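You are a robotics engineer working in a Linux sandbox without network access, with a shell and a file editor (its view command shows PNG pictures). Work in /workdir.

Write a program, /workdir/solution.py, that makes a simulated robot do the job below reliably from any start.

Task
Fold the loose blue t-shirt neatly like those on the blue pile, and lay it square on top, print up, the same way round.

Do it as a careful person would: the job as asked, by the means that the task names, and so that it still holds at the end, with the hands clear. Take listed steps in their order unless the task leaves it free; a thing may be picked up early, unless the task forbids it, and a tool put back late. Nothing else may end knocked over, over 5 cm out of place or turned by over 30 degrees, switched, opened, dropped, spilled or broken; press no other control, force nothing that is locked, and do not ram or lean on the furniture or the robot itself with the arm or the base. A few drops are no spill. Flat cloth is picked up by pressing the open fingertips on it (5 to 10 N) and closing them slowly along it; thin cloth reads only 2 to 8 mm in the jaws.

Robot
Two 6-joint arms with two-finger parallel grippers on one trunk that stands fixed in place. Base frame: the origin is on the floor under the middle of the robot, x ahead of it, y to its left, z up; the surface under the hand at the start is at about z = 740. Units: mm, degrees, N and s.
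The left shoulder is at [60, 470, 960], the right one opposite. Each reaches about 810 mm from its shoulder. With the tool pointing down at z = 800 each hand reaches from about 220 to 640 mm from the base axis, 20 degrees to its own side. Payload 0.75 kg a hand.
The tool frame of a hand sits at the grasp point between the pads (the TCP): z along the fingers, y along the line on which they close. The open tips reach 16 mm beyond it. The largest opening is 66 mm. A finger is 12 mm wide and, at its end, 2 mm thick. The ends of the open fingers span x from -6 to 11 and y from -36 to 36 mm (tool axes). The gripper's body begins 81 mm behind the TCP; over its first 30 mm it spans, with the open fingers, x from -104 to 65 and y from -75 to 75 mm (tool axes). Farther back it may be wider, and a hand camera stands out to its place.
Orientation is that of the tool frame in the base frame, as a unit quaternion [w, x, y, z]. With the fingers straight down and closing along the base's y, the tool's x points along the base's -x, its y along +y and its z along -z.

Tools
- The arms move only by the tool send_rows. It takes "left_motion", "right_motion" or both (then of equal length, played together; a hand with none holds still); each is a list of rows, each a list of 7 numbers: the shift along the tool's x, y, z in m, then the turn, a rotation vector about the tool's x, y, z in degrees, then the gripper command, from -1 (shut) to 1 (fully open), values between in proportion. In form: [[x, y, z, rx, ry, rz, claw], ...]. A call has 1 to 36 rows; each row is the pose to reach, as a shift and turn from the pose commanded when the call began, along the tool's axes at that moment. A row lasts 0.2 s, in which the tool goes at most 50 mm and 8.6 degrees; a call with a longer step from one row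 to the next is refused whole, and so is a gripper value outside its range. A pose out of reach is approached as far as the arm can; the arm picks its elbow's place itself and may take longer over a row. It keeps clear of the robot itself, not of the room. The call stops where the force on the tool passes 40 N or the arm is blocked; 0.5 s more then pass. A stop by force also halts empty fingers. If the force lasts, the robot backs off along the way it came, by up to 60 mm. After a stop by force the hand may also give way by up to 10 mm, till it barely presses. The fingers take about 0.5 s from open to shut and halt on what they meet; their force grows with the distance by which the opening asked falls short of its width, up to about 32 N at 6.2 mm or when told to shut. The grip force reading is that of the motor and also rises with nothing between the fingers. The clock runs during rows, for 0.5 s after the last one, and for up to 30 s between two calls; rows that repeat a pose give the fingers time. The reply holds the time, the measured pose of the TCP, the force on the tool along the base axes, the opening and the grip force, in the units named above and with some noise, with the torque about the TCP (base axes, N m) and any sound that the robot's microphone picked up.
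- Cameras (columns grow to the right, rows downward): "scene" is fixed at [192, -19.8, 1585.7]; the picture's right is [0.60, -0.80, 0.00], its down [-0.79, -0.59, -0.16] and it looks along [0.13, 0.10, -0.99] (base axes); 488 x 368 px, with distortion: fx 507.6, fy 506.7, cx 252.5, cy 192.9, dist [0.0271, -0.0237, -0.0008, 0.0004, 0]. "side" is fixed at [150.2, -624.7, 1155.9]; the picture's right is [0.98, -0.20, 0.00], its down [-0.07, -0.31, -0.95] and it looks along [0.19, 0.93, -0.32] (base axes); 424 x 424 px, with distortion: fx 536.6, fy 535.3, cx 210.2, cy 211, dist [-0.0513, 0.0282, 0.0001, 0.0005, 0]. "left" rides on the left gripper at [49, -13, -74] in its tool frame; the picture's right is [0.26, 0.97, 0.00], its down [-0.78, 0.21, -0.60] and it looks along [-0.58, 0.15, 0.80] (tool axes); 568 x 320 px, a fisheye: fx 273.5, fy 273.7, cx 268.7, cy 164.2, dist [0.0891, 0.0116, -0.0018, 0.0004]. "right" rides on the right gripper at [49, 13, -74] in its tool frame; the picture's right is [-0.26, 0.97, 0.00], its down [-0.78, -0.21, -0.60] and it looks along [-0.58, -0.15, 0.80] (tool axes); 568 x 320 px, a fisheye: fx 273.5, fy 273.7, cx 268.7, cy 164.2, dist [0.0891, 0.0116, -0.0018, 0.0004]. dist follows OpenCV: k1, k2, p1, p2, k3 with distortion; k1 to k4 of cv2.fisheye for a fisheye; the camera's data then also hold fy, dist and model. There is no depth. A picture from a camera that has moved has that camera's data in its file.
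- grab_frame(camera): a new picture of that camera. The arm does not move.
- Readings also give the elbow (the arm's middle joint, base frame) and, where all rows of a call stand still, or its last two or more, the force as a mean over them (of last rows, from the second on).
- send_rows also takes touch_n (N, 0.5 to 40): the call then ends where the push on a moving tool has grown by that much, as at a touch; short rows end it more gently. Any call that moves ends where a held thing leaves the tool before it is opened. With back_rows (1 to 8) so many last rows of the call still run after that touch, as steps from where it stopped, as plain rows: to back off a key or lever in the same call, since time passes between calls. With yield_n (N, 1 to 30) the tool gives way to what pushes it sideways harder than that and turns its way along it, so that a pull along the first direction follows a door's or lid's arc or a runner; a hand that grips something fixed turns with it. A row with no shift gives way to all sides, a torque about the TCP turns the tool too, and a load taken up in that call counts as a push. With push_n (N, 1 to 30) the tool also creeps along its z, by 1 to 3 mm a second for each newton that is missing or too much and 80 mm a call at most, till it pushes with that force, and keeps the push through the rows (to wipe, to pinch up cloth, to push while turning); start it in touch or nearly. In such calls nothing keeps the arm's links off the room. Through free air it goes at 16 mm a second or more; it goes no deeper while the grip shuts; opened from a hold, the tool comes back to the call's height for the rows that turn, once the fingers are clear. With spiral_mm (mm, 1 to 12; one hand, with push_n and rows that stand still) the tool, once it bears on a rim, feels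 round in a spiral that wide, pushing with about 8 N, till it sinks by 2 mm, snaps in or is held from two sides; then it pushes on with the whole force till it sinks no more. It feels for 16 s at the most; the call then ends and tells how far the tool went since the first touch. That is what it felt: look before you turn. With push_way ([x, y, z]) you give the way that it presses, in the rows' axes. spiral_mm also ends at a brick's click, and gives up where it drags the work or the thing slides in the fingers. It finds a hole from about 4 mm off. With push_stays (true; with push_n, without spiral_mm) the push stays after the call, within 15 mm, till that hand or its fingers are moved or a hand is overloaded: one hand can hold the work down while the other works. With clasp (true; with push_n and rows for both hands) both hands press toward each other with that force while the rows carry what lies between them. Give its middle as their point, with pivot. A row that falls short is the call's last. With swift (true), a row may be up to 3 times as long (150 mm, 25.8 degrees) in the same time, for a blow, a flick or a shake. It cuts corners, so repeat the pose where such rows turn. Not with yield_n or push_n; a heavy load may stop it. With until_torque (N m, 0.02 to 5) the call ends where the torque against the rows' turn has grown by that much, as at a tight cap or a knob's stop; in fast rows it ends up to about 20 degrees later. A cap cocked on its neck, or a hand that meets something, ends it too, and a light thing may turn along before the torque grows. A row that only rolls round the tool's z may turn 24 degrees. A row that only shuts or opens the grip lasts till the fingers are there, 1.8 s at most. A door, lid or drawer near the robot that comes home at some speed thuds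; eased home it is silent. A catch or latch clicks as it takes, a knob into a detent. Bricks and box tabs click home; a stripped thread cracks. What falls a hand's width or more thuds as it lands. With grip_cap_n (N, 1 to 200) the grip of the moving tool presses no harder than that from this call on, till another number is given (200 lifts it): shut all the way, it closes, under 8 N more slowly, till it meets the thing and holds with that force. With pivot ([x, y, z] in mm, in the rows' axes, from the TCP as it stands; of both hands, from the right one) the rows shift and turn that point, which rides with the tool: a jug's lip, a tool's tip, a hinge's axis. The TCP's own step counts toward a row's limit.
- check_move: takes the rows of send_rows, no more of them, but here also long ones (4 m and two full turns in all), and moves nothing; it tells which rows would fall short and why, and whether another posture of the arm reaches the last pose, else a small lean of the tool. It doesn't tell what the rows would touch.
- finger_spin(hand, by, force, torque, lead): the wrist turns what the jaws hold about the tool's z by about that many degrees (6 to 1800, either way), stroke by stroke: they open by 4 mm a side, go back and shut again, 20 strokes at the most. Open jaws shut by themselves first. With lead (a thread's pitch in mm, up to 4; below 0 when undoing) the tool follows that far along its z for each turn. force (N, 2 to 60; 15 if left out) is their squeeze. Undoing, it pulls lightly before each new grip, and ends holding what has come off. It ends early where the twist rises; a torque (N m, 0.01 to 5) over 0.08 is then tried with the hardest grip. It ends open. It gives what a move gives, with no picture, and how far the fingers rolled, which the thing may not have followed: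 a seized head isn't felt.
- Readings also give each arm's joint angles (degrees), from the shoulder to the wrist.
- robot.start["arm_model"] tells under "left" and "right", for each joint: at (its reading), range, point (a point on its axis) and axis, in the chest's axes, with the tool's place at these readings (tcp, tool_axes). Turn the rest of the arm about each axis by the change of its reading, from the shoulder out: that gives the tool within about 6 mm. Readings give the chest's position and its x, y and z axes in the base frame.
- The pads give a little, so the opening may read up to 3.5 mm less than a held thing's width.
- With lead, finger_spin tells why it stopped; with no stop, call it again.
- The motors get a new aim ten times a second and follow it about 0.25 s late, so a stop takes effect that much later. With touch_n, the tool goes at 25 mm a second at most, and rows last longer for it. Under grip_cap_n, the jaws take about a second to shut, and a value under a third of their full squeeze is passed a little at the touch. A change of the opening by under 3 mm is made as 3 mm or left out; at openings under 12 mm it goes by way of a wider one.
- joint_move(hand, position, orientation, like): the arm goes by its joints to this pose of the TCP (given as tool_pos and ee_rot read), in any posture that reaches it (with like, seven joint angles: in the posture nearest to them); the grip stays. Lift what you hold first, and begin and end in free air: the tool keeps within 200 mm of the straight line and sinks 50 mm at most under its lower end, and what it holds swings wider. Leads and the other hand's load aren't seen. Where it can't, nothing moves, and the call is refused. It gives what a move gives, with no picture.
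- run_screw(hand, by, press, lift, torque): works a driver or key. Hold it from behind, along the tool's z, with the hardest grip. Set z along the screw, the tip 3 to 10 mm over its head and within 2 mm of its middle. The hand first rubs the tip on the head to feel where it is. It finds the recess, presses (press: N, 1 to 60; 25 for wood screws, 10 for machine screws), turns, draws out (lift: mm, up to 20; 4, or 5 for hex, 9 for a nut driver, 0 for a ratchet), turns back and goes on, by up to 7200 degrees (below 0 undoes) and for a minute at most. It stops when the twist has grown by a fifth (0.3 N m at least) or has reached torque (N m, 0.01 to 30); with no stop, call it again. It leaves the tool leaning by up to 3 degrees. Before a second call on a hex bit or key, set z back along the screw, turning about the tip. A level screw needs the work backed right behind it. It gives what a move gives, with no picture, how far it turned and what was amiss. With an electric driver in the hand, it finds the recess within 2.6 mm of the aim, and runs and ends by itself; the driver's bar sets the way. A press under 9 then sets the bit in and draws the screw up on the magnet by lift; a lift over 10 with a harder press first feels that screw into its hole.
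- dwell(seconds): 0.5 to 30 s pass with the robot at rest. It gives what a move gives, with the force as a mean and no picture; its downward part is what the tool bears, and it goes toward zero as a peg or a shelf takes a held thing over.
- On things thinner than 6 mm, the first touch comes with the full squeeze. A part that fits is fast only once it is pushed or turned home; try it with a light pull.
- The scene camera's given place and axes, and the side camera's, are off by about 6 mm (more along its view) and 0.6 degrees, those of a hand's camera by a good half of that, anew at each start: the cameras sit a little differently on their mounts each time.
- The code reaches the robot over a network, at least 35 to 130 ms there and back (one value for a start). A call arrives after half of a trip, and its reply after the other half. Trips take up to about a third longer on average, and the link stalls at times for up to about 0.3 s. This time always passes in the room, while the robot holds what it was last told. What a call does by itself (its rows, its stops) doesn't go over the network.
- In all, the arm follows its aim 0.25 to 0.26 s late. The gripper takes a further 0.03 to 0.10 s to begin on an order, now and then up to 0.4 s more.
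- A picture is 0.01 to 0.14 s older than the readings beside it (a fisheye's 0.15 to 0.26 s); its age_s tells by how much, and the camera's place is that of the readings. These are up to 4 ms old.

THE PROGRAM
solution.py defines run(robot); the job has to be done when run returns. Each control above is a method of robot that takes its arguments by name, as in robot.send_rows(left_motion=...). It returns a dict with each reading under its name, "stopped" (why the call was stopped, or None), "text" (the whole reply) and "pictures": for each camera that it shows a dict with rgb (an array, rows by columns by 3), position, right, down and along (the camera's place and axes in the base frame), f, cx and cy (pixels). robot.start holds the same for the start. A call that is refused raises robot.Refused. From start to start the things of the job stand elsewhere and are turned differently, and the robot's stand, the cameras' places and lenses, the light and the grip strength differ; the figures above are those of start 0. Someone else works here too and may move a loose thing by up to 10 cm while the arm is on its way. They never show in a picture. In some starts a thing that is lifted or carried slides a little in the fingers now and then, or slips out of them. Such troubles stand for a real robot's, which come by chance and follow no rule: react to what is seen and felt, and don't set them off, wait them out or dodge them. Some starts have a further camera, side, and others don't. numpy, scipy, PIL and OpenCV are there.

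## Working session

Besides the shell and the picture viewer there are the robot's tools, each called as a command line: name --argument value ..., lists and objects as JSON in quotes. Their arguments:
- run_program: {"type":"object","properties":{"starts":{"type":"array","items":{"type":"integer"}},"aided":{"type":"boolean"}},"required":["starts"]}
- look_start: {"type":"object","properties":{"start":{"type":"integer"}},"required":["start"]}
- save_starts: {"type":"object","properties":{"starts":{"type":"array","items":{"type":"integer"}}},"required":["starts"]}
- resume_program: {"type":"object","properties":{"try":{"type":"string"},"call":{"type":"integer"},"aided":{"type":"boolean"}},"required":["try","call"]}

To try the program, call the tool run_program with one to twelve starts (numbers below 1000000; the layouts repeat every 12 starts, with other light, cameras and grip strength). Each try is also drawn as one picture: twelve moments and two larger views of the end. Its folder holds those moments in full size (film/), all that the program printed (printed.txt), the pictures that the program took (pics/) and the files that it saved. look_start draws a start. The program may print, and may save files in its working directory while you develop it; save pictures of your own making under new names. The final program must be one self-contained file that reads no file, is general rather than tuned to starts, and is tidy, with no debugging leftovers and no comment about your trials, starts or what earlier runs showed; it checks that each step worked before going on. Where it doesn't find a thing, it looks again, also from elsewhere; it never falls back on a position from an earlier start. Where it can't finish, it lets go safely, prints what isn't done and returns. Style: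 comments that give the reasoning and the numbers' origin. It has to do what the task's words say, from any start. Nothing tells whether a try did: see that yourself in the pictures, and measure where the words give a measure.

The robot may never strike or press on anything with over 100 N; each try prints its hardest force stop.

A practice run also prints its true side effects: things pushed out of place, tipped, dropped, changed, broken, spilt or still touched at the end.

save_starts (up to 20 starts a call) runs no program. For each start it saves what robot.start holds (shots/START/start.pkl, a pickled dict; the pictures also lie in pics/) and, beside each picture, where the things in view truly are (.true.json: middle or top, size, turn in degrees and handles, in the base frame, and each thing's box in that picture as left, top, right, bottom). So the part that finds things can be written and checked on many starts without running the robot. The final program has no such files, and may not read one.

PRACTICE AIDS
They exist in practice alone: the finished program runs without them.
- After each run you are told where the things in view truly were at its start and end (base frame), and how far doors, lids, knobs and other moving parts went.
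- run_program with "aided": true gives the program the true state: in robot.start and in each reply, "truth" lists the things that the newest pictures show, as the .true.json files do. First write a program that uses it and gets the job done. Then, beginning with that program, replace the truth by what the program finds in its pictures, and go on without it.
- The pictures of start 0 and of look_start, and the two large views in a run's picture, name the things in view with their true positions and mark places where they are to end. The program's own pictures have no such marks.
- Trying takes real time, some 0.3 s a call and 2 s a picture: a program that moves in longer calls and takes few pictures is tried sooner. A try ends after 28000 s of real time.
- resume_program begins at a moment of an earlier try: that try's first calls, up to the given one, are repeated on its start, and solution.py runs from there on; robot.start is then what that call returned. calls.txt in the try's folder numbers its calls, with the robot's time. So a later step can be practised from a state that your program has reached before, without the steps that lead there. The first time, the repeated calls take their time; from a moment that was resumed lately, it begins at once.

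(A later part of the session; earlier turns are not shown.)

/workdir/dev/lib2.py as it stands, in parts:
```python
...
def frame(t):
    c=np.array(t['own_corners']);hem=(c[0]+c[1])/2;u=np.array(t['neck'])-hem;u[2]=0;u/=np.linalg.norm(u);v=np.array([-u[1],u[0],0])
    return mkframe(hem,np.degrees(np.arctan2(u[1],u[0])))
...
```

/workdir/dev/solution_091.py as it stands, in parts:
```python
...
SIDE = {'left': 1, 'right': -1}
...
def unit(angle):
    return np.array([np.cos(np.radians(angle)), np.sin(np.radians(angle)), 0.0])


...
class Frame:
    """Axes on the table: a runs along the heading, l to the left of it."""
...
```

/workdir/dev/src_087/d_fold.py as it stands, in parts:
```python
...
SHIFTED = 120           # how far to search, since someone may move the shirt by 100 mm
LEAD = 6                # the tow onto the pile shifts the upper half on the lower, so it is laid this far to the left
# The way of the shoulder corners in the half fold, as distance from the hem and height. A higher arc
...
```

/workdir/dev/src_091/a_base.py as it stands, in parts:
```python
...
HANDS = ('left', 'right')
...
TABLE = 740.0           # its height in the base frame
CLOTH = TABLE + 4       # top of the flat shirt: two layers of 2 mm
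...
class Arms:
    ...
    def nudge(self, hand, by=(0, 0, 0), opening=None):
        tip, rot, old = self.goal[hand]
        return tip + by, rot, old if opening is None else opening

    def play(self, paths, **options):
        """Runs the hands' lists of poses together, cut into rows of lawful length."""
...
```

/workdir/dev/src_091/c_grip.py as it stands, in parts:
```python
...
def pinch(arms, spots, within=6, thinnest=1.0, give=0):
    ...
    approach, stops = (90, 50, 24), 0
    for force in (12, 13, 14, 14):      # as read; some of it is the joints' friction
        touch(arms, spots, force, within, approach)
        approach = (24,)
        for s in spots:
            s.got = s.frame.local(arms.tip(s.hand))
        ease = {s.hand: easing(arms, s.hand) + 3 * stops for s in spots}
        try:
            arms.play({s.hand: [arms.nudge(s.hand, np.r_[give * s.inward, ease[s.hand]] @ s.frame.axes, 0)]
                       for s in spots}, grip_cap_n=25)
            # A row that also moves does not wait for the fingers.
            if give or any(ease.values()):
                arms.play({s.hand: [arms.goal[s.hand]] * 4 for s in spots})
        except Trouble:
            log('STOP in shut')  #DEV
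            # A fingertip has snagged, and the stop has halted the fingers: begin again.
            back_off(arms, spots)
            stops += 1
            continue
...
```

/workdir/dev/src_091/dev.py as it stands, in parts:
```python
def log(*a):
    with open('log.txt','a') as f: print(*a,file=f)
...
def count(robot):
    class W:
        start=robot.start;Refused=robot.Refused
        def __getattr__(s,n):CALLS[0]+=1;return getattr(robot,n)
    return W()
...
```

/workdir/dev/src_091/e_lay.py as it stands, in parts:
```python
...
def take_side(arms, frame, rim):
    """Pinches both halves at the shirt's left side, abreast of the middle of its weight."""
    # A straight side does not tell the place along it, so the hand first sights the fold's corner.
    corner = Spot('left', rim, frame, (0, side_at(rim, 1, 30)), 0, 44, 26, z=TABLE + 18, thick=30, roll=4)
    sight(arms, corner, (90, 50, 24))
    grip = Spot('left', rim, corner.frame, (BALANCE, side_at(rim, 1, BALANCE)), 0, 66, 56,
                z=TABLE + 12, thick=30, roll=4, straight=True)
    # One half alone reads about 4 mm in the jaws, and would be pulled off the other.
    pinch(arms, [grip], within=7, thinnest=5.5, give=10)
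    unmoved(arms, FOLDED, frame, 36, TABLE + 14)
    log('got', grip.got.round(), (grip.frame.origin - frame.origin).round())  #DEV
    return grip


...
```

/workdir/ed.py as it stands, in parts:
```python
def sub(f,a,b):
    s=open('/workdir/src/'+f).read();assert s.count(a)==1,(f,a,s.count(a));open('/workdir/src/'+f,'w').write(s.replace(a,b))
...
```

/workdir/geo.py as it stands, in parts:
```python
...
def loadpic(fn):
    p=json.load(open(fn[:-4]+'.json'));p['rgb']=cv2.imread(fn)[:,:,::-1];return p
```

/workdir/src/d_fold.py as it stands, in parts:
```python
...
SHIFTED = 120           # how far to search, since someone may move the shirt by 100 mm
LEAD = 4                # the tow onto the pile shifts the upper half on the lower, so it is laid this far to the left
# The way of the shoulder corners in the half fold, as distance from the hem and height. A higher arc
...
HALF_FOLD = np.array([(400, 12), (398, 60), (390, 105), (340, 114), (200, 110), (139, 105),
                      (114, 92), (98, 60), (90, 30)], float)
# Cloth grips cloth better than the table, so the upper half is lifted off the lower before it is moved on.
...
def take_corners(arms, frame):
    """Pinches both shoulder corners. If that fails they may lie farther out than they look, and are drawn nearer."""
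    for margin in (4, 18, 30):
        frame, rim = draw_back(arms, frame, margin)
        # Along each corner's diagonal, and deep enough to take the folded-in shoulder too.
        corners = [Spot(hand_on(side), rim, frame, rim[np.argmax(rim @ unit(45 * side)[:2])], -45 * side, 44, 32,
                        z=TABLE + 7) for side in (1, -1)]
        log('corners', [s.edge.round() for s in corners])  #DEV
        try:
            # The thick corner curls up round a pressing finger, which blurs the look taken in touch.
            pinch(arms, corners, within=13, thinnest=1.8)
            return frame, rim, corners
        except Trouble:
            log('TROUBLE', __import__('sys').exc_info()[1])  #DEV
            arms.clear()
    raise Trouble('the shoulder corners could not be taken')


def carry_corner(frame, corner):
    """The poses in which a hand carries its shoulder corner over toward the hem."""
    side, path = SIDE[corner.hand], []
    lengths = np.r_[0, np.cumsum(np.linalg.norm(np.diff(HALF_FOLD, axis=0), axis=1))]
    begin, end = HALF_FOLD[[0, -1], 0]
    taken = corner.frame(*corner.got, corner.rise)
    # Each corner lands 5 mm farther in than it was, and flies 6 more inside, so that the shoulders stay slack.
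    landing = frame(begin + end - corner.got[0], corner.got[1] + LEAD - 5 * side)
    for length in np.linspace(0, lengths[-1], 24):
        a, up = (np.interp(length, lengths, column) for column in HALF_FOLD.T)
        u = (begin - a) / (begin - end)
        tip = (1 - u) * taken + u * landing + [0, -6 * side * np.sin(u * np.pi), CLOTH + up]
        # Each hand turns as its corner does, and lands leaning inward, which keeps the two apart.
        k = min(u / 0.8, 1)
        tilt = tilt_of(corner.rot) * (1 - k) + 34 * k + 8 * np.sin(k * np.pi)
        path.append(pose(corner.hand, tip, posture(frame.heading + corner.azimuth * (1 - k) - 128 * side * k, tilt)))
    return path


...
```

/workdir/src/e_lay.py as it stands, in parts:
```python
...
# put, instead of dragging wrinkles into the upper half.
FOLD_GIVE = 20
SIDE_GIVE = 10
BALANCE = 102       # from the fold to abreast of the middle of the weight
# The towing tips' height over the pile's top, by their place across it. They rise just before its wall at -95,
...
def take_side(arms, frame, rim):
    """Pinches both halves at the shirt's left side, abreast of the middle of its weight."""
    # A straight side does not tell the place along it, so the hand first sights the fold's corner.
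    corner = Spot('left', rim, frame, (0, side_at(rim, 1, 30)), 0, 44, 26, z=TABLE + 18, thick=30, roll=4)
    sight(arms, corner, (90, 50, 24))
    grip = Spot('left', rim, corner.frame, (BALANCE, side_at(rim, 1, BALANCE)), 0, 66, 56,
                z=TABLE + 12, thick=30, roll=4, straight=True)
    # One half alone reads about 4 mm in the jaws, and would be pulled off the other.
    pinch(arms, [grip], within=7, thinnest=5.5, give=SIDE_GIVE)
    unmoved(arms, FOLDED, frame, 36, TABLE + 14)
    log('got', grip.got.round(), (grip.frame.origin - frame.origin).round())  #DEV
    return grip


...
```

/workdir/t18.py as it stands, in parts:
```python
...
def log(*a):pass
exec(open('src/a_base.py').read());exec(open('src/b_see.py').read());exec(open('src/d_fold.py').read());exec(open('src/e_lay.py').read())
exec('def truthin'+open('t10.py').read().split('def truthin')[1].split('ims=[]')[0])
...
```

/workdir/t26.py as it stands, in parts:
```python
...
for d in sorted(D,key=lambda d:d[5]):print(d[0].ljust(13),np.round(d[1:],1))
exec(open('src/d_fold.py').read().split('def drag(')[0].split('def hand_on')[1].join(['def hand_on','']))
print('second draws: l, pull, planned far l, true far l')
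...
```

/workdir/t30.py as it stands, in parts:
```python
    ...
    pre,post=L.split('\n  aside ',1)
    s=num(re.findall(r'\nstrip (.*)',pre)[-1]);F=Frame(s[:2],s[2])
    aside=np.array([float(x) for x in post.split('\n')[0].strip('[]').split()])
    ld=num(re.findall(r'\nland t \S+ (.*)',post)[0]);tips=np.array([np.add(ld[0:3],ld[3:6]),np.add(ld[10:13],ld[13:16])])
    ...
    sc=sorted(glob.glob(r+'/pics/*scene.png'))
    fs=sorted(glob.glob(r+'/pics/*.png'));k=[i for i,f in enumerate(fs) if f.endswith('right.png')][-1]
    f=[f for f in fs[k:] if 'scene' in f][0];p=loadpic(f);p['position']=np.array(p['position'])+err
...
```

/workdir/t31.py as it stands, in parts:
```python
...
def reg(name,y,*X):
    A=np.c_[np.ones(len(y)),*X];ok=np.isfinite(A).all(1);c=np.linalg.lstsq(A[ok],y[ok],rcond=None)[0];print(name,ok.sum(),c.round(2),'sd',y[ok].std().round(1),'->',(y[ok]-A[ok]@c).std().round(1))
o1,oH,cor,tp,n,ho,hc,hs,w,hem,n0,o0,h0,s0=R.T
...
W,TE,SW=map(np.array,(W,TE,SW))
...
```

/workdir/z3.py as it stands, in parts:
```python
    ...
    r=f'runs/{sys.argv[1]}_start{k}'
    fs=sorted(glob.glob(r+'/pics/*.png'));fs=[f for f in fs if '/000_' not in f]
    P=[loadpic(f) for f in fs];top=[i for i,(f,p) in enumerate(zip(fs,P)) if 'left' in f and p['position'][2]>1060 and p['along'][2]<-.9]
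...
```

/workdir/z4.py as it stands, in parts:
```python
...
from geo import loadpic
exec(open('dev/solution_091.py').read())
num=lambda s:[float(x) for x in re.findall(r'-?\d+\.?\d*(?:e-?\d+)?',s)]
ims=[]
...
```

View /workdir/m.png

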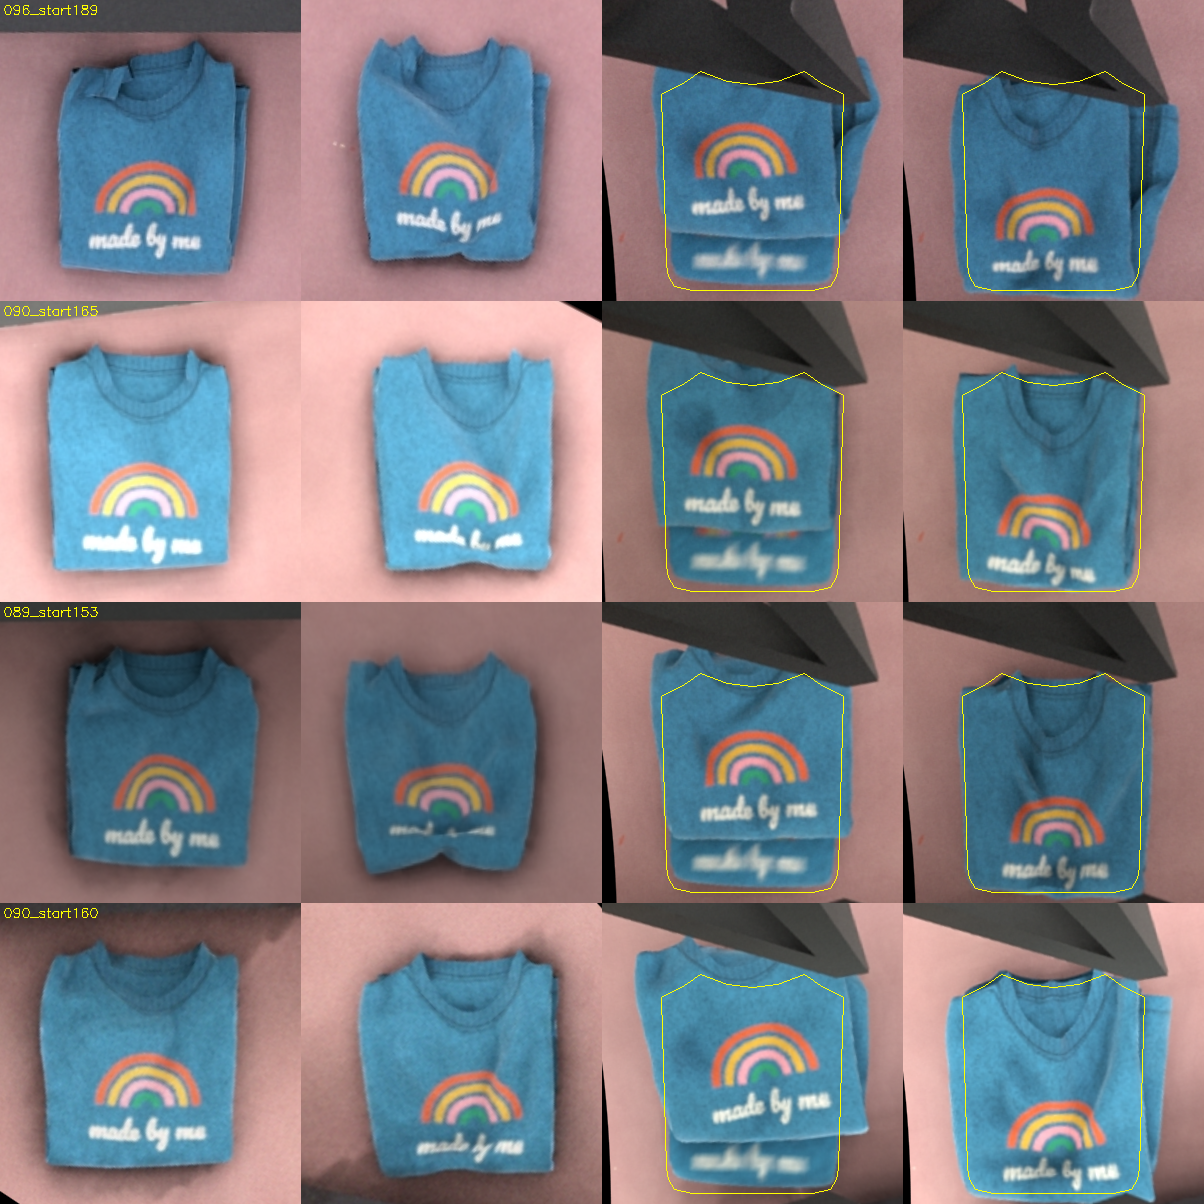

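```bash
cd /workdir && python t30.py 089,090,096 && python t31.py 2>&1 | tail -92; for d in runs/089* runs/090* runs/096*; do echo $d $(grep "^land" $d/log.txt | head -1 | grep -o "w[0-9.]*") $(grep swung $d/log.txt); done
```

```text
36
089_start146  [ 24.  29.  -3.   8.  19.  -5. -10.   1. 175.  18.   4.  -7. -10.  -6.] [ 88. -86.]
089_start147  [ 28.  22.   3.   2.  20.  -8. -14.  -5. 179.  24.   3.  -8.  -9.  -7.] [ 84. -94.]
089_start148  [ 25.  32.  -2.   7.  16.  -9.  -3.   5. 174.  26.   3. -14.  -9.  -4.] [ 92. -82.]
089_start149  [ 10.  12.   1.   5.  15.   4.   1.  -1. 174.  20.   7.   7.   3.   6.] [ 86. -88.]
089_start150  [ 14.  11.  -3.  -2.  14.   0.  -3.  -4. 175.  28.   3.   3.  -1.   2.] [ 84. -92.]
089_start151  [ 7.  3. -1. 10. 12.  6.  1. nan nan 22. -9. -1. -6. -9.] [nan nan]
089_start152  [  8.   3.  -1.   3.   5.  -3.  -5.  -4. 170.  24.   1.  -1.  -2.   0.] [ 82. -88.]
089_start153  [  5.  10.  -8.   5.   4.  -1.   6.   6. 168.  30.   3.  -7.   1.   2.] [ 90. -78.]
089_start154  [ 17.  26.  -6.   6.  10.  -7.   4.   5. 171.  24.   2. -15.  -4.  -3.] [ 90. -80.]
089_start155  [ 19.  21.  -2.   4.  12.  -7.  -0.   2. 172.  24.  -4. -11.  -5.  -8.] [ 88. -84.]
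090_start156  [ -1.   0.  -5.  -2.  -5.  -4.   5.   1. 178.  20. -15.  -4.   4.   2.] [ 90. -88.]
090_start157  [ 17.  18.  -5.   7.  17.  -0.   1.   3. 176.  24.   3.  -8.  -8.  -6.] [ 92. -85.]
090_start158  [ 31.  27.   1.   5.  18. -13. -10.  -4. 178.  20.  -0. -13.  -8.  -5.] [ 85. -94.]
090_start159  [ 27.  22.   2.   2.  16. -12.  -7.   3. 167.  22.  -0. -18. -12. -10.] [ 86. -80.]
090_start160  [ -9. -12.  -4.   0.   8.  16.   1.  nan  nan  24.   7.   8.  -4.  -3.] [95. nan]
090_start161  [ -0.  -3.   6.   4.  -1.  -1.  -8.  -7. 176.  24.  -1.   6.  -1.   3.] [ 81. -96.]
090_start162  [  6.   6.   2.  -1.  10.   4.   2.  -4. 184.  24.  -2.   8.   6.   3.] [ 88. -96.]
090_start163  [ -5.  -2.  -9.   4.   2.   7.   7.   8. 170.  24.  -5.  -5.  -5.  -1.] [ 92. -77.]
090_start164  [ 19.  20.  -1.   4.  14.  -5.  -6.  -3. 177.  20.   6.   0.  -1.   4.] [ 86. -92.]
090_start165  [  7.   9.  -5.   0.   7.  -1.   0.   6. 172.  24.  -0.  -6.  -6. -10.] [ 92. -80.]
090_start166  [  8.   8.  -2.   2.   9.   1.   0.   2. 181.  22.   2.  -4.  -2.  -2.] [ 92. -88.]
090_start167  [ 15.   3.   3.   3.  11.  -5.  -9.  -2. 170.  22.  -1. -10. -14.  -6.] [ 84. -86.]
096_start180  [  0.  -3.   2.   5.  -3.  -3.   3.  -6. 160.  30.  -3.  -1.   5.   7.] [ 74. -86.]
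096_start181  [ 26.  33.  -3.   2.  17.  -9.  -0.   3. 171.  20.  -0. -14.  -5.  -6.] [ 88. -82.]
096_start182  [ 10.  22.  -4.  -2.   3.  -7. -15.  -4. 170.  20.  -3.  -5. -12.  -8.] [ 80. -89.]
096_start183  [ 30.  21.   3.   5.  20. -10.  -2.   7. 165.  24.  -1. -16.  -8.  -7.] [ 90. -76.]
096_start184  [ -0.  -5.  -4.  -3.   8.   8.  -2.  -1. 175.  26.   4.   7.  -4.  -2.] [ 86. -88.]
096_start185  [-1. -6.  2. -4. -8. -8. -8. nan nan 24. -3. -0. -1.  1.] [86. nan]
096_start186  [ -1.   5.  -7.  -3.  -0.   0.  10.   3. 187.  24.  -2.  -4.   5.   3.] [ 96. -90.]
096_start187  [ 18.  21.  -5.   1.  18.  -0.   0.  -1. 177.  28.  -5.  -5.  -3.  -5.] [ 88. -90.]
096_start188  [  7.  -8.   8.  -4.   9.   2.  -7. -10. 172.  24.   4.  13.   6.   1.] [ 76. -96.]
096_start189  [-10. -18.  -6.  -0.  -7.   3.   4.   2. 174.  24.  -2.   0.   1.  -3.] [ 88. -85.]
096_start190  [ 15.   9.   4.   8.   2. -12.  -3.  -1. 179.  24.   1. -15.  -4.  -5.] [ 88. -90.]
096_start191  [  4.   6.  -9.   1.   8.   4.   6.   4. 173.  22.  -3.  -1.  -1.  -3.] [ 90. -82.]
off1 offH cor tips neck hemo hemc hemS wS hem n0 o0 h0 s0
[ 11.2  10.3  -1.8   2.5   8.9  -2.3  -1.7   0.1 173.7  23.5  -0.2  -4.3  -3.5  -2.4]
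[11.  12.7  4.2  3.5  7.7  6.3  5.8  4.3  5.3  2.8  4.3  7.6  5.2  4.4]
offH~off1,cor 36 [-4.19  1.14 -1.01] sd 12.7 -> 4.2
off1~cor 36 [12.48  0.73] sd 11.0 -> 10.5
off1~tips-hemo 36 [6.25 1.04] sd 11.0 -> 7.0
off1~tips-hemS 33 [10.79  0.62] sd 10.6 -> 10.2
off1~tips,hemS 33 [ 8.43  1.53 -0.19] sd 10.6 -> 9.4
off1~tips,hemS,cor 33 [11.45  1.12  0.65  1.14] sd 10.6 -> 8.8
offH~tips,hemS,cor 33 [7.98 1.5  0.43 0.05] sd 12.2 -> 10.8
hemo~hemS 33 [1.82 1.  ] sd 4.8 -> 2.1
neck~tips 36 [7.3  0.75] sd 7.2 -> 6.7
--- cleaner target
[8.2 8.1 7.4 9.5]
t1~cor 36 [9.79 0.88] sd 8.1 -> 7.2
t1~tips-hemS 33 [6.71 0.84] sd 8.0 -> 7.0
t1~tips,hemS,cor 33 [ 8.35  0.5  -0.6   0.44] sd 8.0 -> 6.8
tH~tips,hemS,cor 33 [ 4.88  0.87 -0.82 -0.65] sd 9.3 -> 8.8
tH~t1,cor 36 [-4.21  1.18 -1.07] sd 9.5 -> 4.2
-42.0 214.0 166.6 096_start189
-32.0 206.0 174.8 090_start160
-22.0 163.0 164.2 096_start180
-19.0 189.0 169.6 090_start159
-18.0 171.0 171.2 096_start190
-17.0 199.0 173.0 090_start166
-16.0 185.0 170.2 096_start188
-13.0 191.0 178.0 096_start185
-11.0 179.0 170.8 090_start167
-11.0 193.0 167.6 096_start191
-10.0 182.0 166.6 089_start152
-9.0 176.0 170.0 090_start165
-9.0 183.0 167.6 089_start145
-9.0 188.0 174.8 096_start184
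-9.0 189.0 180.2 096_start186
-8.0 178.0 166.6 089_start144
-8.0 186.0 166.4 089_start153
-7.0 177.0 170.4 096_start181
-7.0 182.0 172.2 090_start163
-7.0 182.0 176.0 090_start157
-6.0 190.0 170.8 090_start156
-5.0 184.0 172.6 089_start150
-3.0 189.0 170.4 089_start154
-1.0 198.0 173.8 089_start146
-0.0 195.0 170.8 096_start183
1.0 207.0 176.6 090_start158
2.0 186.0 171.2 089_start147
4.0 176.0 169.0 089_start155
4.0 193.0 174.6 089_start151
5.0 189.0 170.8 089_start148
5.0 197.0 167.8 089_start149
7.0 191.0 179.6 090_start162
7.0 193.0 167.6 090_start161
7.0 201.0 169.2 096_start187
8.0 199.0 171.6 096_start182
9.0 196.0 168.0 090_start164
W~SW,|TE| 36 [195.     0.78   0.31] sd 10.3 -> 9.7
W~SW,TE,TE2 36 [198.69   0.88   0.83   0.36] sd 10.3 -> 7.3
[169.33333333 172.69444444 171.36111111 170.69444444 171.63888889] [4.45969605 3.74773594 4.49785614 3.8645069  4.32147594] [np.float64(0.27), np.float64(0.24), np.float64(0.15), np.float64(0.17), np.float64(0.24)]
runs/089_start144 w2.5 w2.7 swung [ 2. 4. -4. -6.] tips [ 72. -60.]
runs/089_start145 w2.9 w2.9 swung [8. 6. 2. 8.] tips [ 70. -59.]
runs/089_start146 w2.9 w3.5 swung [ 4. 10. -0.] tips [ 76. -61.]
runs/089_start147 w3.1 w2.8 swung [ 0. -10. -8.] tips [ 68. -62.]
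runs/089_start148 w2.7 w1.8 swung [ 8. 2. 2. -4.] tips [ 71. -57.]
runs/089_start149 w1.8 w1.2 swung [ 4. -6. -6. -0.] tips [ 66. -58.]
runs/089_start150 w2.4 w2.4 swung [-4. -6. -4. -8.] tips [ 71. -77.]
runs/089_start151 w3.0 w2.3 swung [-4. 12.] tips [ 78. -61.]
runs/089_start152 w2.7 w2.7 swung [ -1. 8. -4. -10.] tips [ 67. -61.]
runs/089_start153 w2.7 w3.0 swung [ 6. 8. 4. 10.] tips [ 69. -60.]
runs/089_start154 w2.7 w2.7 swung [ 8. 14. 6. -2.] tips [ 74. -62.]
runs/089_start155 w2.8 w3.5 swung [ 4. -4. 2. -2.] tips [ 65. -58.]
runs/090_start156 w1.5 w2.9 swung [ 2. -2. -2.] tips [ 57. -62.]
runs/090_start157 w3.1 w2.9 swung [ 6. 8. 6. 12.] tips [ 73. -59.]
runs/090_start158 w3.0 w3.0 swung [-2. 6. -4.] tips [ 77. -69.]
runs/090_start159 w3.1 w2.4 swung [ 2. -10. 2. -6.] tips [ 66. -62.]
runs/090_start160 w3.2 w3.1 swung [10. -0. -6.] tips [ 72. -72.]
runs/090_start161 w3.1 w3.9 swung [ -2. 0. -12.] tips [ 69. -60.]
runs/090_start162 w2.7 w2.7 swung [ 1. -4. -8. -10.] tips [ 71. -72.]
runs/090_start163 w2.0 w2.9 swung [ 8. 10. 10. 12.] tips [ 70. -62.]
runs/090_start164 w3.1 w3.1 swung [ 0. 10. -4.] tips [ 71. -63.]
runs/090_start165 w4.1 w3.4 swung [10. -6. 5. -2.] tips [ 68. -69.]
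runs/090_start166 w2.6 w2.2 swung [ 4. 4. -2. -6.] tips [ 75. -73.]
runs/090_start167 w3.0 w3.0 swung [ 2. 0. -0. -14.] tips [ 73. -67.]
runs/096_start180 w3.0 w2.6 swung [-4. 16. -6. -1.] tips [ 76. -68.]
runs/096_start181 w3.1 w1.9 swung [2. 4. 2. 6.] tips [ 68. -64.]
runs/096_start182 w3.1 w3.4 swung [-2. 8. -4.] tips [ 67. -72.]
runs/096_start183 w3.2 w3.0 swung [ 4. -14. 6. -6.] tips [ 74. -66.]
runs/096_start184 w3.4 w2.0 swung [ 0. -8. -0. 0.] tips [ 67. -71.]
runs/096_start185 w3.4 w2.0 swung [ -6. -6. -10.] tips [ 67. -74.]
runs/096_start186 w2.7 w3.4 swung [ 6. 4. -0. 0.] tips [ 65. -71.]
runs/096_start187 w3.4 w1.6 swung [ 4. 2. -2. 2.] tips [ 64. -62.]
runs/096_start188 w3.1 w3.4 swung [ -8. -12. -16.] tips [ 65. -72.]
runs/096_start189 w1.8 w3.0 swung [ 6. -4. -0. 6.] tips [ 64. -65.]
runs/096_start190 w2.8 w3.0 swung [ 4. 2. -6.] tips [ 81. -65.]
runs/096_start191 w2.7 w3.0 swung [10. 12. 0. 0.] tips [ 70. -67.]
```

View /workdir/m.png

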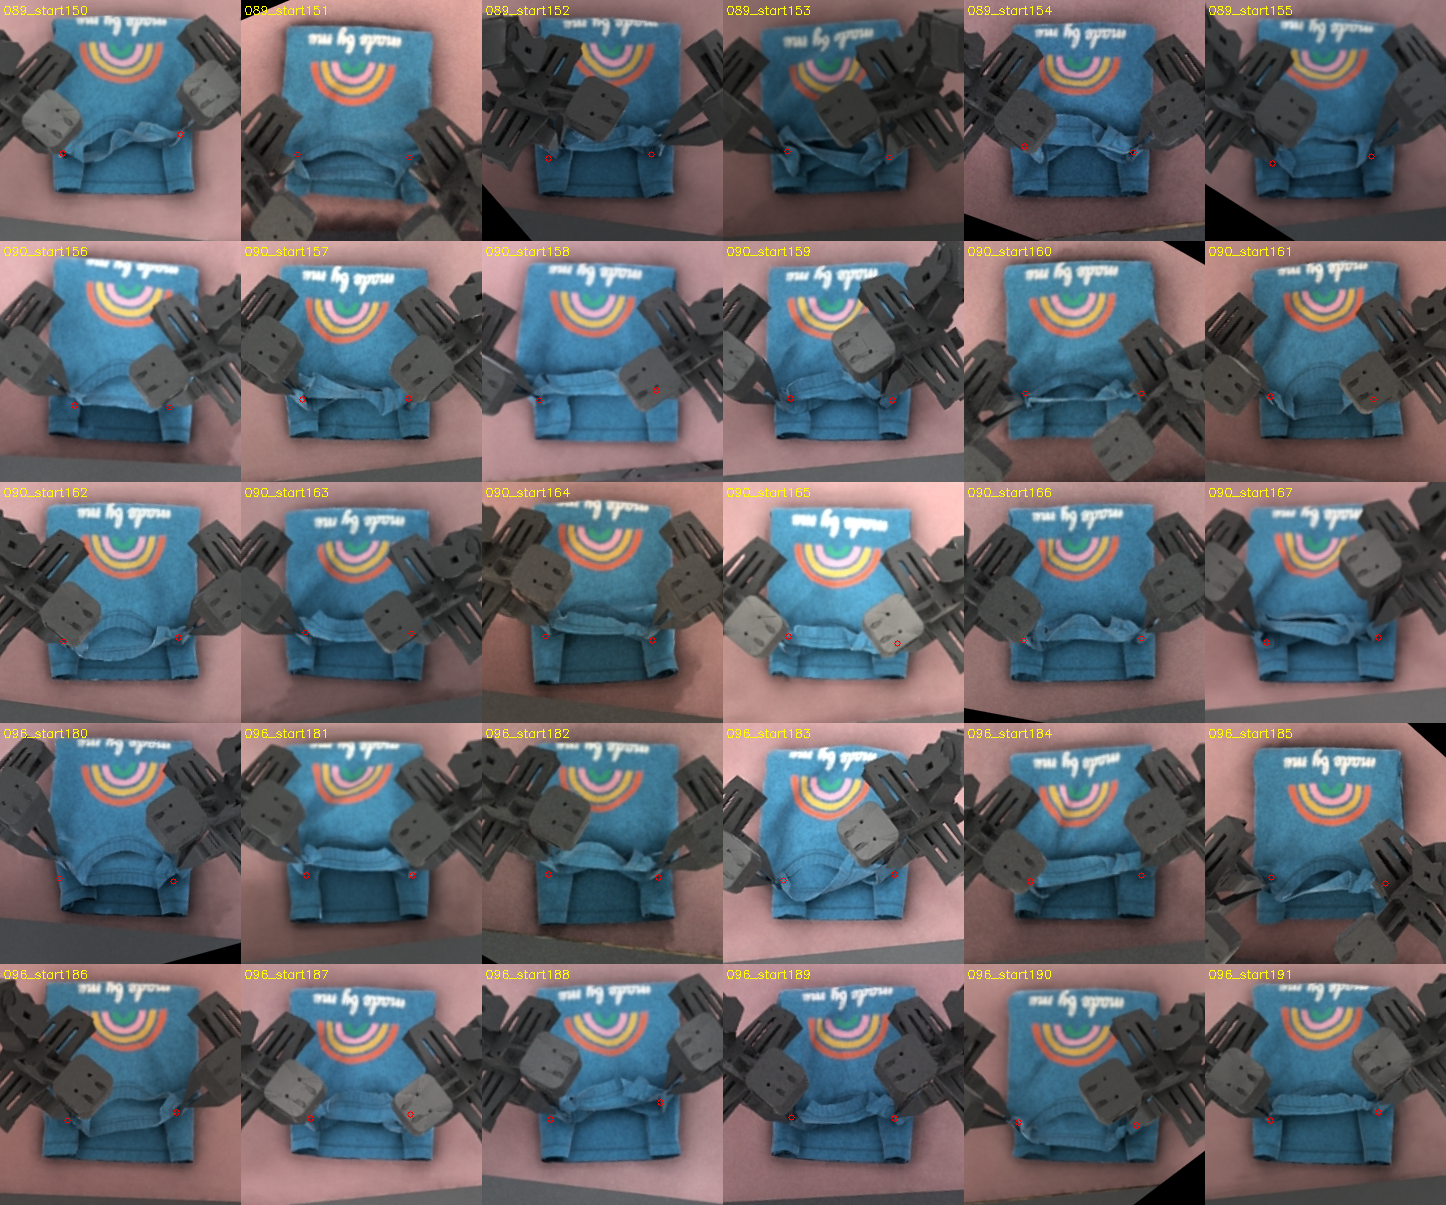

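```bash
cd /workdir && cat > t34.py <<'E'
import glob,re,sys,numpy as np
for r in sorted(sum((glob.glob('runs/%s*'%q) for q in sys.argv[1].split(',')),[])):
    try:L=open(r+'/log.txt').read()
    except:continue
    if '\ncorners' not in L or '\nland' not in L:continue
    s=L[L.index('\ncorners'):L.index('\nland')]
    out=[]
    for l in s.split('\n'):
        if l.startswith('shut'):out.append('shut '+' '.join(a+b for a,b in re.findall(r'\| (\w) .*? w(\S+)',l)))
        if l.startswith('  miss'):out.append(l[7]+str(np.array(re.findall(r'-?\d+',l),int)))
        if l.startswith(('TROUBLE','STOP')):out.append(l[:7])
    print(r[5:].ljust(13),'land',re.findall(r' w(\S+)',re.findall(r'\nland .*',L)[0]),re.findall(r' w(\S+)',re.findall(r'\nland .*',L)[-1]),*out)
E
python t34.py 085,086,088,089,090,096
```

```text
086_start67   land ['2.5', '2.8'] ['2.5', '2.8'] l[-10   5] r[-3 -3] shut l2.9 r3.0
086_start68   land ['3.5', '3.2'] ['3.5', '3.2'] l[ 3 -6] r[-10  -5] shut l3.8 r3.5
086_start69   land ['3.2', '2.4'] ['3.2', '2.4'] l[-13   9] r[-2 -4] l[-6  9] shut l3.2 r2.8
086_start70   land ['3.4', '2.9'] ['3.4', '2.9'] l[-11   2] r[-4  1] shut l3.7 r3.2
086_start71   land ['2.5', '2.3'] ['2.5', '2.3'] l[ 1 -7] r[-6  1] shut l2.9 r2.7
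086_start73   land ['2.7', '2.4'] ['2.7', '2.4'] l[-11   3] r[-6 -2] shut l2.9 r2.6
086_start74   land ['2.8', '2.8'] ['2.8', '2.8'] l[-4 -4] r[-11  -8] r[-1  1] shut l3.0 r0.0 r[-7 -2] shut r3.2 TROUBLE r[ 0 -1] shut r3.8 l[ 0 -7] r[-4  1] shut l0.0 r3.0 l[-3 -2] shut l3.2
086_start75   land ['2.4', '3.0'] ['2.4', '3.0'] TROUBLE r[ 0 -1] shut r3.5 l[-4 -1] r[-8 -2] shut l2.4 r3.5
086_start76   land ['2.7', '2.9'] ['2.7', '2.9'] l[-9  5] r[-3  3] shut l2.9 r3.1
086_start77   land ['2.9', '2.2'] ['2.9', '2.2'] l[-6  2] r[-1  4] shut l3.2 r2.6
086_start78   land ['2.4', '3.0'] ['2.4', '3.0'] l[-15   7] r[-6 -4] l[0 0] shut l2.6 r3.5
086_start84   land ['1.8', '3.1'] ['1.8', '3.1'] l[-12   0] r[-4 -3] shut l2.1 r3.4
088_start134  land ['2.4', '3.2'] ['2.4', '3.2'] l[-7 -1] r[-7 -5] shut l2.8 r3.6
088_start138  land ['2.4', '2.8'] ['2.4', '2.8'] l[-11   3] r[-6 -7] shut l2.8 r3.2
089_start144  land ['2.5', '2.7'] ['2.5', '2.7'] l[-8 -1] r[-5 -5] shut l2.7 r2.9
089_start145  land ['2.9', '2.9'] ['2.9', '2.9'] l[-9  3] r[-6 -4] shut l2.9 r2.9
089_start146  land ['2.9', '3.5'] ['2.9', '3.5'] l[-5 -2] r[-4 -1] shut l3.4 r3.8
089_start147  land ['3.1', '2.8'] ['3.1', '2.8'] l[-8  4] r[-3  1] shut l3.4 r3.1
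089_start148  land ['2.7', '1.8'] ['2.7', '2.0'] l[-13   9] r[-10  -3] l[4 2] shut l2.9 r2.2
089_start149  land ['1.8', '1.2'] ['2.1', '1.2'] l[-8  3] r[-7 -5] shut l2.1 r1.8
089_start150  land ['2.4', '2.4'] ['2.4', '2.4'] l[-7  3] r[-12  -7] r[12 10] shut l3.0 r2.7
089_start151  land ['3.0', '2.3'] ['3.0', '2.3'] TROUBLE r[-1  1] shut r5.0 l[-4  1] r[-7 -4] shut l3.3 r3.0
089_start152  land ['2.7', '2.7'] ['2.7', '2.7'] l[-2 -2] r[-6  3] shut l3.1 r3.1
089_start153  land ['2.7', '3.0'] ['2.7', '3.0'] l[-16  11] r[-3  1] l[5 1] shut l2.7 r3.2
089_start154  land ['2.7', '2.7'] ['2.7', '2.7'] l[ 7 -2] r[-7  0] shut l2.7 r3.2
089_start155  land ['2.8', '3.5'] ['2.8', '3.5'] l[-7  6] r[-7 -5] shut l3.0 r3.7
090_start156  land ['1.5', '2.9'] ['1.7', '2.9'] l[-9  5] r[-9 -3] shut l1.8 r3.1
090_start157  land ['3.1', '2.9'] ['3.1', '2.9'] l[-14   9] r[-9 -5] l[-1 -1] shut l3.4 r2.9
090_start158  land ['3.0', '3.0'] ['3.0', '3.0'] l[-3 -6] r[-2  0] shut l3.2 r3.2
090_start159  land ['3.1', '2.4'] ['3.1', '2.4'] l[9 1] r[-6 -2] shut l3.1 r3.1
090_start160  land ['3.2', '3.1'] ['3.2', '3.1'] l[-3  4] r[0 1] shut l3.4 r3.4
090_start161  land ['3.1', '3.9'] ['3.1', '3.9'] l[-6  2] r[-8 -4] shut l3.5 r4.3
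090_start162  land ['2.7', '2.7'] ['2.7', '2.7'] l[-4  2] r[-3 -3] shut l2.7 r3.0
090_start163  land ['2.0', '2.9'] ['2.0', '2.7'] l[-11  12] r[-3 -6] l[2 4] shut l2.2 r3.1
090_start164  land ['3.1', '3.1'] ['3.1', '3.1'] l[-1 -4] r[-8 -5] shut l3.1 r3.4
090_start165  land ['4.1', '3.4'] ['4.1', '3.4'] l[-13  12] r[-9 -1] l[10 -2] shut l4.4 r3.7
090_start166  land ['2.6', '2.2'] ['2.6', '2.2'] l[-1  0] r[0 6] shut l3.1 r2.6
090_start167  land ['3.0', '3.0'] ['3.0', '3.0'] l[-3  0] r[-8 -2] shut l3.3 r3.3
096_start180  land ['3.0', '2.6'] ['3.0', '2.6'] l[-1 -9] r[-6 -2] shut l3.5 r2.9
096_start181  land ['3.1', '1.9'] ['3.1', '1.9'] l[-12   6] r[-10  -5] l[-2 -1] shut l3.1 r2.2
096_start182  land ['3.1', '3.4'] ['3.1', '3.4'] l[  3 -14] r[-4 -3] l[4 3] shut l3.4 r3.6
096_start183  land ['3.2', '3.0'] ['3.2', '3.0'] l[-7 -2] r[-5 -3] shut l3.5 r3.2
096_start184  land ['3.4', '2.0'] ['3.4', '2.0'] l[-4  7] r[-5  3] shut l3.4 r2.7
096_start185  land ['3.4', '2.0'] ['3.4', '2.0'] l[-5  3] r[-11  -2] shut l3.6 r2.5
096_start186  land ['2.7', '3.4'] ['2.7', '3.4'] l[-8  4] r[-1 -1] shut l2.9 r3.8
096_start187  land ['3.4', '1.6'] ['3.4', '1.6'] l[-13   8] r[-10  -9] l[-5  9] r[-5 -2] shut l3.4 r1.9
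096_start188  land ['3.1', '3.4'] ['3.1', '3.4'] l[-8  2] r[-13  -7] r[11 14] r[10  2] shut l3.4 r3.8
096_start189  land ['1.8', '3.0'] ['1.8', '3.0'] l[-17  12] r[-2  1] l[2 5] shut l1.8 r3.3
096_start190  land ['2.8', '3.0'] ['2.8', '3.0'] l[ 2 -5] r[-6  1] shut l3.4 r3.4
096_start191  land ['2.7', '3.0'] ['3.0', '3.0'] l[-7  4] r[1 2] shut l3.0 r3.2
```

```bash
cd /workdir && cat > t35.py <<'E'
import glob,re,sys,numpy as np,cv2
from geo import loadpic
exec(open('dev/solution_091.py').read())
num=lambda s:[float(x) for x in re.findall(r'-?\d+\.?\d*(?:e-?\d+)?',s)]
R=[];ims=[]
for r in sorted(sum((glob.glob('runs/%s*'%q) for q in sys.argv[1].split(',')),[])):
    try:L=open(r+'/log.txt').read()
    except:continue
    if '\ncorners' not in L or '\nland' not in L:continue
    s=L[L.rindex('\ncorners'):L.index('\nland')]
    if s.count('\nshut')>1:continue
    W=dict(re.findall(r'\| (\w) .*? w(\S+)',re.findall(r'\nshut.*',s)[0]))
    st=num(re.findall(r'\nstrip (.*)',L)[-1]);F=Frame(st[:2],st[2]);C=np.array(num(s.split('\n')[1])).reshape(2,2)
    fs=sorted(glob.glob(r+'/pics/*.png'));k=[i for i,f in enumerate(fs) if f.endswith('right.png')][-1]
    for h,sd in SIDE.items():
        ms=[np.array(num(x)) for x in re.findall(r'miss %s (.*)'%h,s)];lk=re.findall(r'look %s .*'%h,s)
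        rise=num(lk[-1])[-1];tilt=num(lk[-1])[-3]
        inw=unit(F.heading-135*sd)[:2];al=unit(F.heading+135*sd)[:2]
        R.append((float(W[h[0]]),ms[-1]@inw,ms[-1]@al,ms[0]@inw,ms[0]@al,len(ms),rise,tilt,sd,C[int(sd<0)][0],abs(C[int(sd<0)][1])))
        hs=[f for f in fs[:k-2] if f.endswith(h+'.png')]
        p=loadpic(hs[-len(ms)-1]);q=loadpic(hs[-1])
        im=np.vstack([cv2.resize(np.ascontiguousarray(x['rgb'][:,:,::-1][20:260,120:440]),(240,180)) for x in (p,q)])
        cv2.putText(im,r[5:]+h[0]+' '+W[h[0]],(3,14),0,0.42,(0,255,255),1);ims.append(im)
R=np.array(R);np.set_printoptions(suppress=True,linewidth=200)
print('w inw al inw0 al0 n rise tilt side ca cl');print(R.mean(0).round(1),R.std(0).round(1));print(np.corrcoef(R.T)[0].round(2))
o=np.argsort(R[:,0]);print(R[o[:12]].round(1))
sel=list(o[:12])+list(o[-30::5]);cv2.imwrite('m.png',np.vstack([np.hstack([ims[i] for i in sel[j:j+6]]) for j in (0,6,12)]))
E
python t35.py 085,086,088,089,090,096
```

```text
w inw al inw0 al0 n rise tilt side ca cl
[  3.1   1.9   3.9   3.    5.9   1.2   2.4  30.4   0.  422.6  83.8] [0.5 3.2 5.1 2.6 5.8 0.4 2.7 4.7 1.  5.4 3.7]
[ 1.   -0.05 -0.14 -0.01 -0.19 -0.04 -0.3  -0.05 -0.06  0.1   0.02]
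[[  1.8   2.3  10.    2.3  10.    1.    4.   30.    1.  426.   75. ]
 [  1.8   2.5   8.2   2.5   8.2   1.    1.   34.   -1.  424.   83. ]
 [  1.8  -4.8   2.4   4.5  20.3   2.    7.   40.    1.  426.   80. ]
 [  1.9   1.6   5.1  -0.6  13.4   2.    3.   24.   -1.  416.   83. ]
 [  2.1   7.8   9.2   7.8   9.2   1.    6.   38.    1.  430.   77. ]
 [  2.1   2.5   8.2   2.5   8.2   1.    3.   32.    1.  428.   80. ]
 [  2.2   3.8   9.7   3.8   9.7   1.    1.   28.   -1.  418.   84. ]
 [  2.2  -4.    2.    1.5  16.2   2.    6.   36.    1.  418.   85. ]
 [  2.2   2.2  11.    2.2  11.    1.    6.   26.   -1.  414.   86. ]
 [  2.4   3.6   2.1   3.6   2.1   1.    1.   30.    1.  426.   86. ]
 [  2.5   7.5   8.3   7.5   8.3   1.    0.   30.   -1.  420.   89. ]
 [  2.6   4.7  -3.7   4.7  -3.7   1.    0.   28.   -1.  424.   85. ]]
```

View /workdir/m.png

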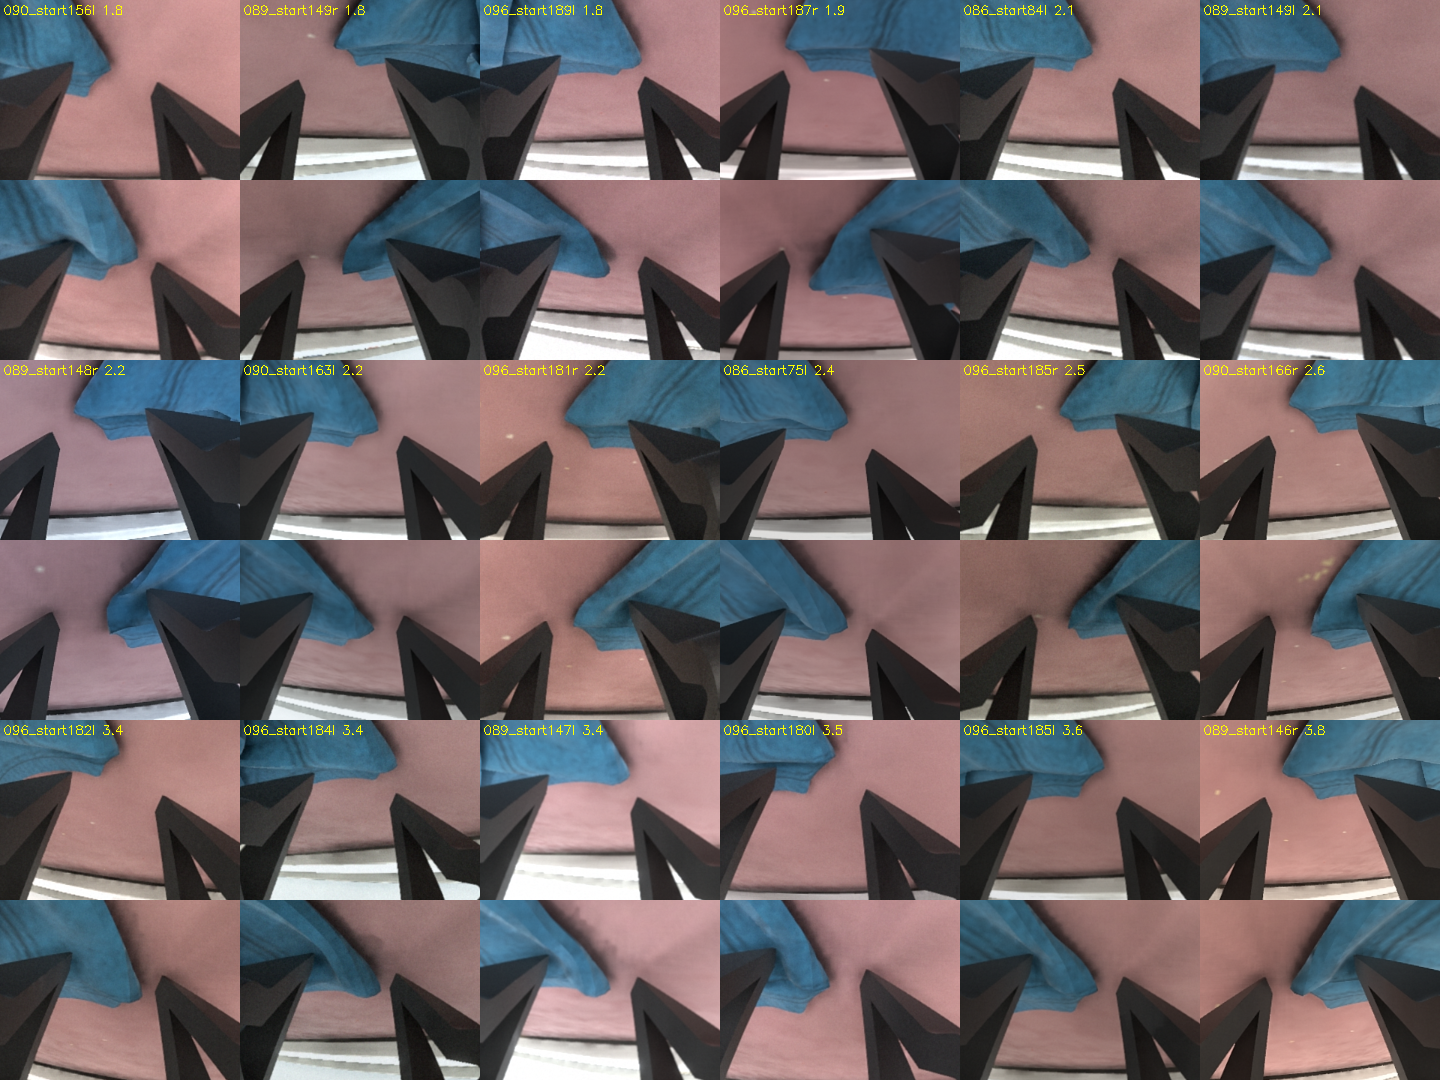

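```bash
cd /workdir && cat > t36.py <<'E'
import io,contextlib
with contextlib.redirect_stdout(io.StringIO()):exec(open('t31.py').read())
num=lambda s:[float(x) for x in re.findall(r'-?\d+\.?\d*(?:e-?\d+)?',s)]
G=[]
for d in D:
    L=open('runs/'+d['r']+'/log.txt').read();s=L[L.rindex('\ncorners'):L.index('\nland')]
    C=np.array(num(s.split('\n')[1])).reshape(2,2);F=Frame(d['F'][:2],d['F'][2])
    m=np.array([num(re.findall(r'miss %s (.*)'%h,s)[-1]) for h in HANDS])@F.axes[:2,:2].T
    W=list(map(float,re.findall(r' w(\S+)',re.findall(r'\nland .*',L)[0])))
    sw=np.clip(num(re.findall(r'swung (.*?)tips',L)[0]),-20,20).mean()
    lead=float(re.findall(r'VARIANT \S+ (\S+)',L)[0]) if 'VARIANT' in L else 6 if d['r']<'090' else 3
    side=1 if re.findall(r'look (\w+)',L)[0]=='left' else -1
    G.append([C[:,1].mean(),m[:,1].mean(),C[0,0]-C[1,0],m[0,0]-m[1,0],W[0]-W[1],sw,lead,side,d['aside'].mean(),F.heading])
G=np.array(G);names='Cl ml dCa dma dW sw lead side aside head'.split()
print(G.mean(0).round(1),G.std(0).round(1))
y=tH-G[:,6]
for n_,x in zip(names,G.T):reg('tH-lead~'+n_,y,x)
reg('got',y,G[:,0]-G[:,1]);reg('Cl,ml',y,G[:,0],G[:,1])
reg('all',y,G[:,0],G[:,1],G[:,2]-G[:,3],G[:,4],G[:,7])
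reg('TE~tH',TE,tH)
yr=oH-G[:,6]
for n_,x in zip(names,G.T):reg('raw~'+n_,yr,x)
E
python t36.py
```

```text
[-1.6 -0.1  4.8  1.9  0.1  0.4  3.8  0.5 -1.8 -1.3] [1.6 2.5 4.1 7.9 0.7 4.5 1.8 0.9 4.2 6. ]
tH-lead~Cl 36 [-0.12 -2.31] sd 9.3 -> 8.6
tH-lead~ml 36 [ 3.44 -1.11] sd 9.3 -> 8.9
tH-lead~dCa 36 [0.96 0.54] sd 9.3 -> 9.0
tH-lead~dma 36 [3.48 0.03] sd 9.3 -> 9.3
tH-lead~dW 36 [3.31 2.68] sd 9.3 -> 9.1
tH-lead~sw 36 [3.5  0.11] sd 9.3 -> 9.3
tH-lead~lead 36 [3.14 0.11] sd 9.3 -> 9.3
tH-lead~side 36 [ 3.81 -0.53] sd 9.3 -> 9.3
tH-lead~aside 36 [3.61 0.04] sd 9.3 -> 9.3
tH-lead~head 36 [3.85 0.25] sd 9.3 -> 9.2
got 36 [3.82 0.18] sd 9.3 -> 9.3
Cl,ml 36 [ 0.16 -2.08 -0.91] sd 9.3 -> 8.3
all 36 [ 0.32 -1.82 -1.34  0.24  2.35 -1.38] sd 9.3 -> 7.9
TE~tH 36 [-13.8    0.97] sd 11.1 -> 6.1
raw~Cl 36 [ 1.83 -2.94] sd 12.3 -> 11.4
raw~ml 36 [ 6.29 -2.11] sd 12.3 -> 11.1
raw~dCa 36 [-0.78  1.52] sd 12.3 -> 10.6
raw~dma 36 [5.71 0.41] sd 12.3 -> 11.9
raw~dW 36 [6.09 4.58] sd 12.3 -> 11.9
raw~sw 36 [6.25 0.61] sd 12.3 -> 12.0
raw~lead 36 [2.63 1.  ] sd 12.3 -> 12.2
raw~side 36 [4.69 3.58] sd 12.3 -> 11.9
raw~aside 36 [ 6.29 -0.11] sd 12.3 -> 12.3
raw~head 36 [ 5.79 -0.55] sd 12.3 -> 11.9
```

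```bash
cd /workdir && python - <<'E'
from ed import *
sub('e_lay.py',"thinnest=5.5, give=SIDE_GIVE)","thinnest=5.5, give=10)")
sub('e_lay.py',"FOLD_GIVE = 20\nSIDE_GIVE = 10\n","FOLD_GIVE = 19\n")
sub('d_fold.py',"LEAD = 4                #","LEAD = 6                #")
sub('c_grip.py',"""            arms.play({s.hand: [arms.nudge(s.hand, np.r_[give * s.inward, ease[s.hand]] @ s.frame.axes, 0)]
                       for s in spots}, grip_cap_n=25)
""","""            # The give takes two rows, to keep pace with the fingers.
            arms.play({s.hand: [arms.nudge(s.hand, np.r_[u * give * s.inward, ease[s.hand]] @ s.frame.axes, 0)
                                for u in ((0.5, 1) if give else (0,))] for s in spots}, grip_cap_n=25)
""")
sub('d_fold.py',"""        # Along each corner's diagonal, and deep enough to take the folded-in shoulder too.
""","""        # Along each corner's diagonal, and deep enough to take the folded-in shoulder too: four layers in all.
""")
sub('d_fold.py',"""                        z=TABLE + 7) for side in (1, -1)]""","""                        top=CLOTH + 4, z=TABLE + 7) for side in (1, -1)]""")
sub('d_fold.py',"taken = corner.frame(*corner.got, corner.rise)","taken = corner.frame(*corner.got, corner.top + corner.rise - CLOTH)")
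sub('d_fold.py',"# Each corner lands 5 mm farther in","# Each corner lands 9 mm farther in")
sub('d_fold.py',"landing = frame(begin + end - corner.got[0], corner.got[1] + LEAD - 5 * side)","landing = frame(begin + end - corner.got[0], corner.got[1] + LEAD - 9 * side)")
sub('d_fold.py',"(98, 60), (90, 30)], float)","(96, 60), (86, 30)], float)")
E
python mk.py x3
```

```text
(no output)
```

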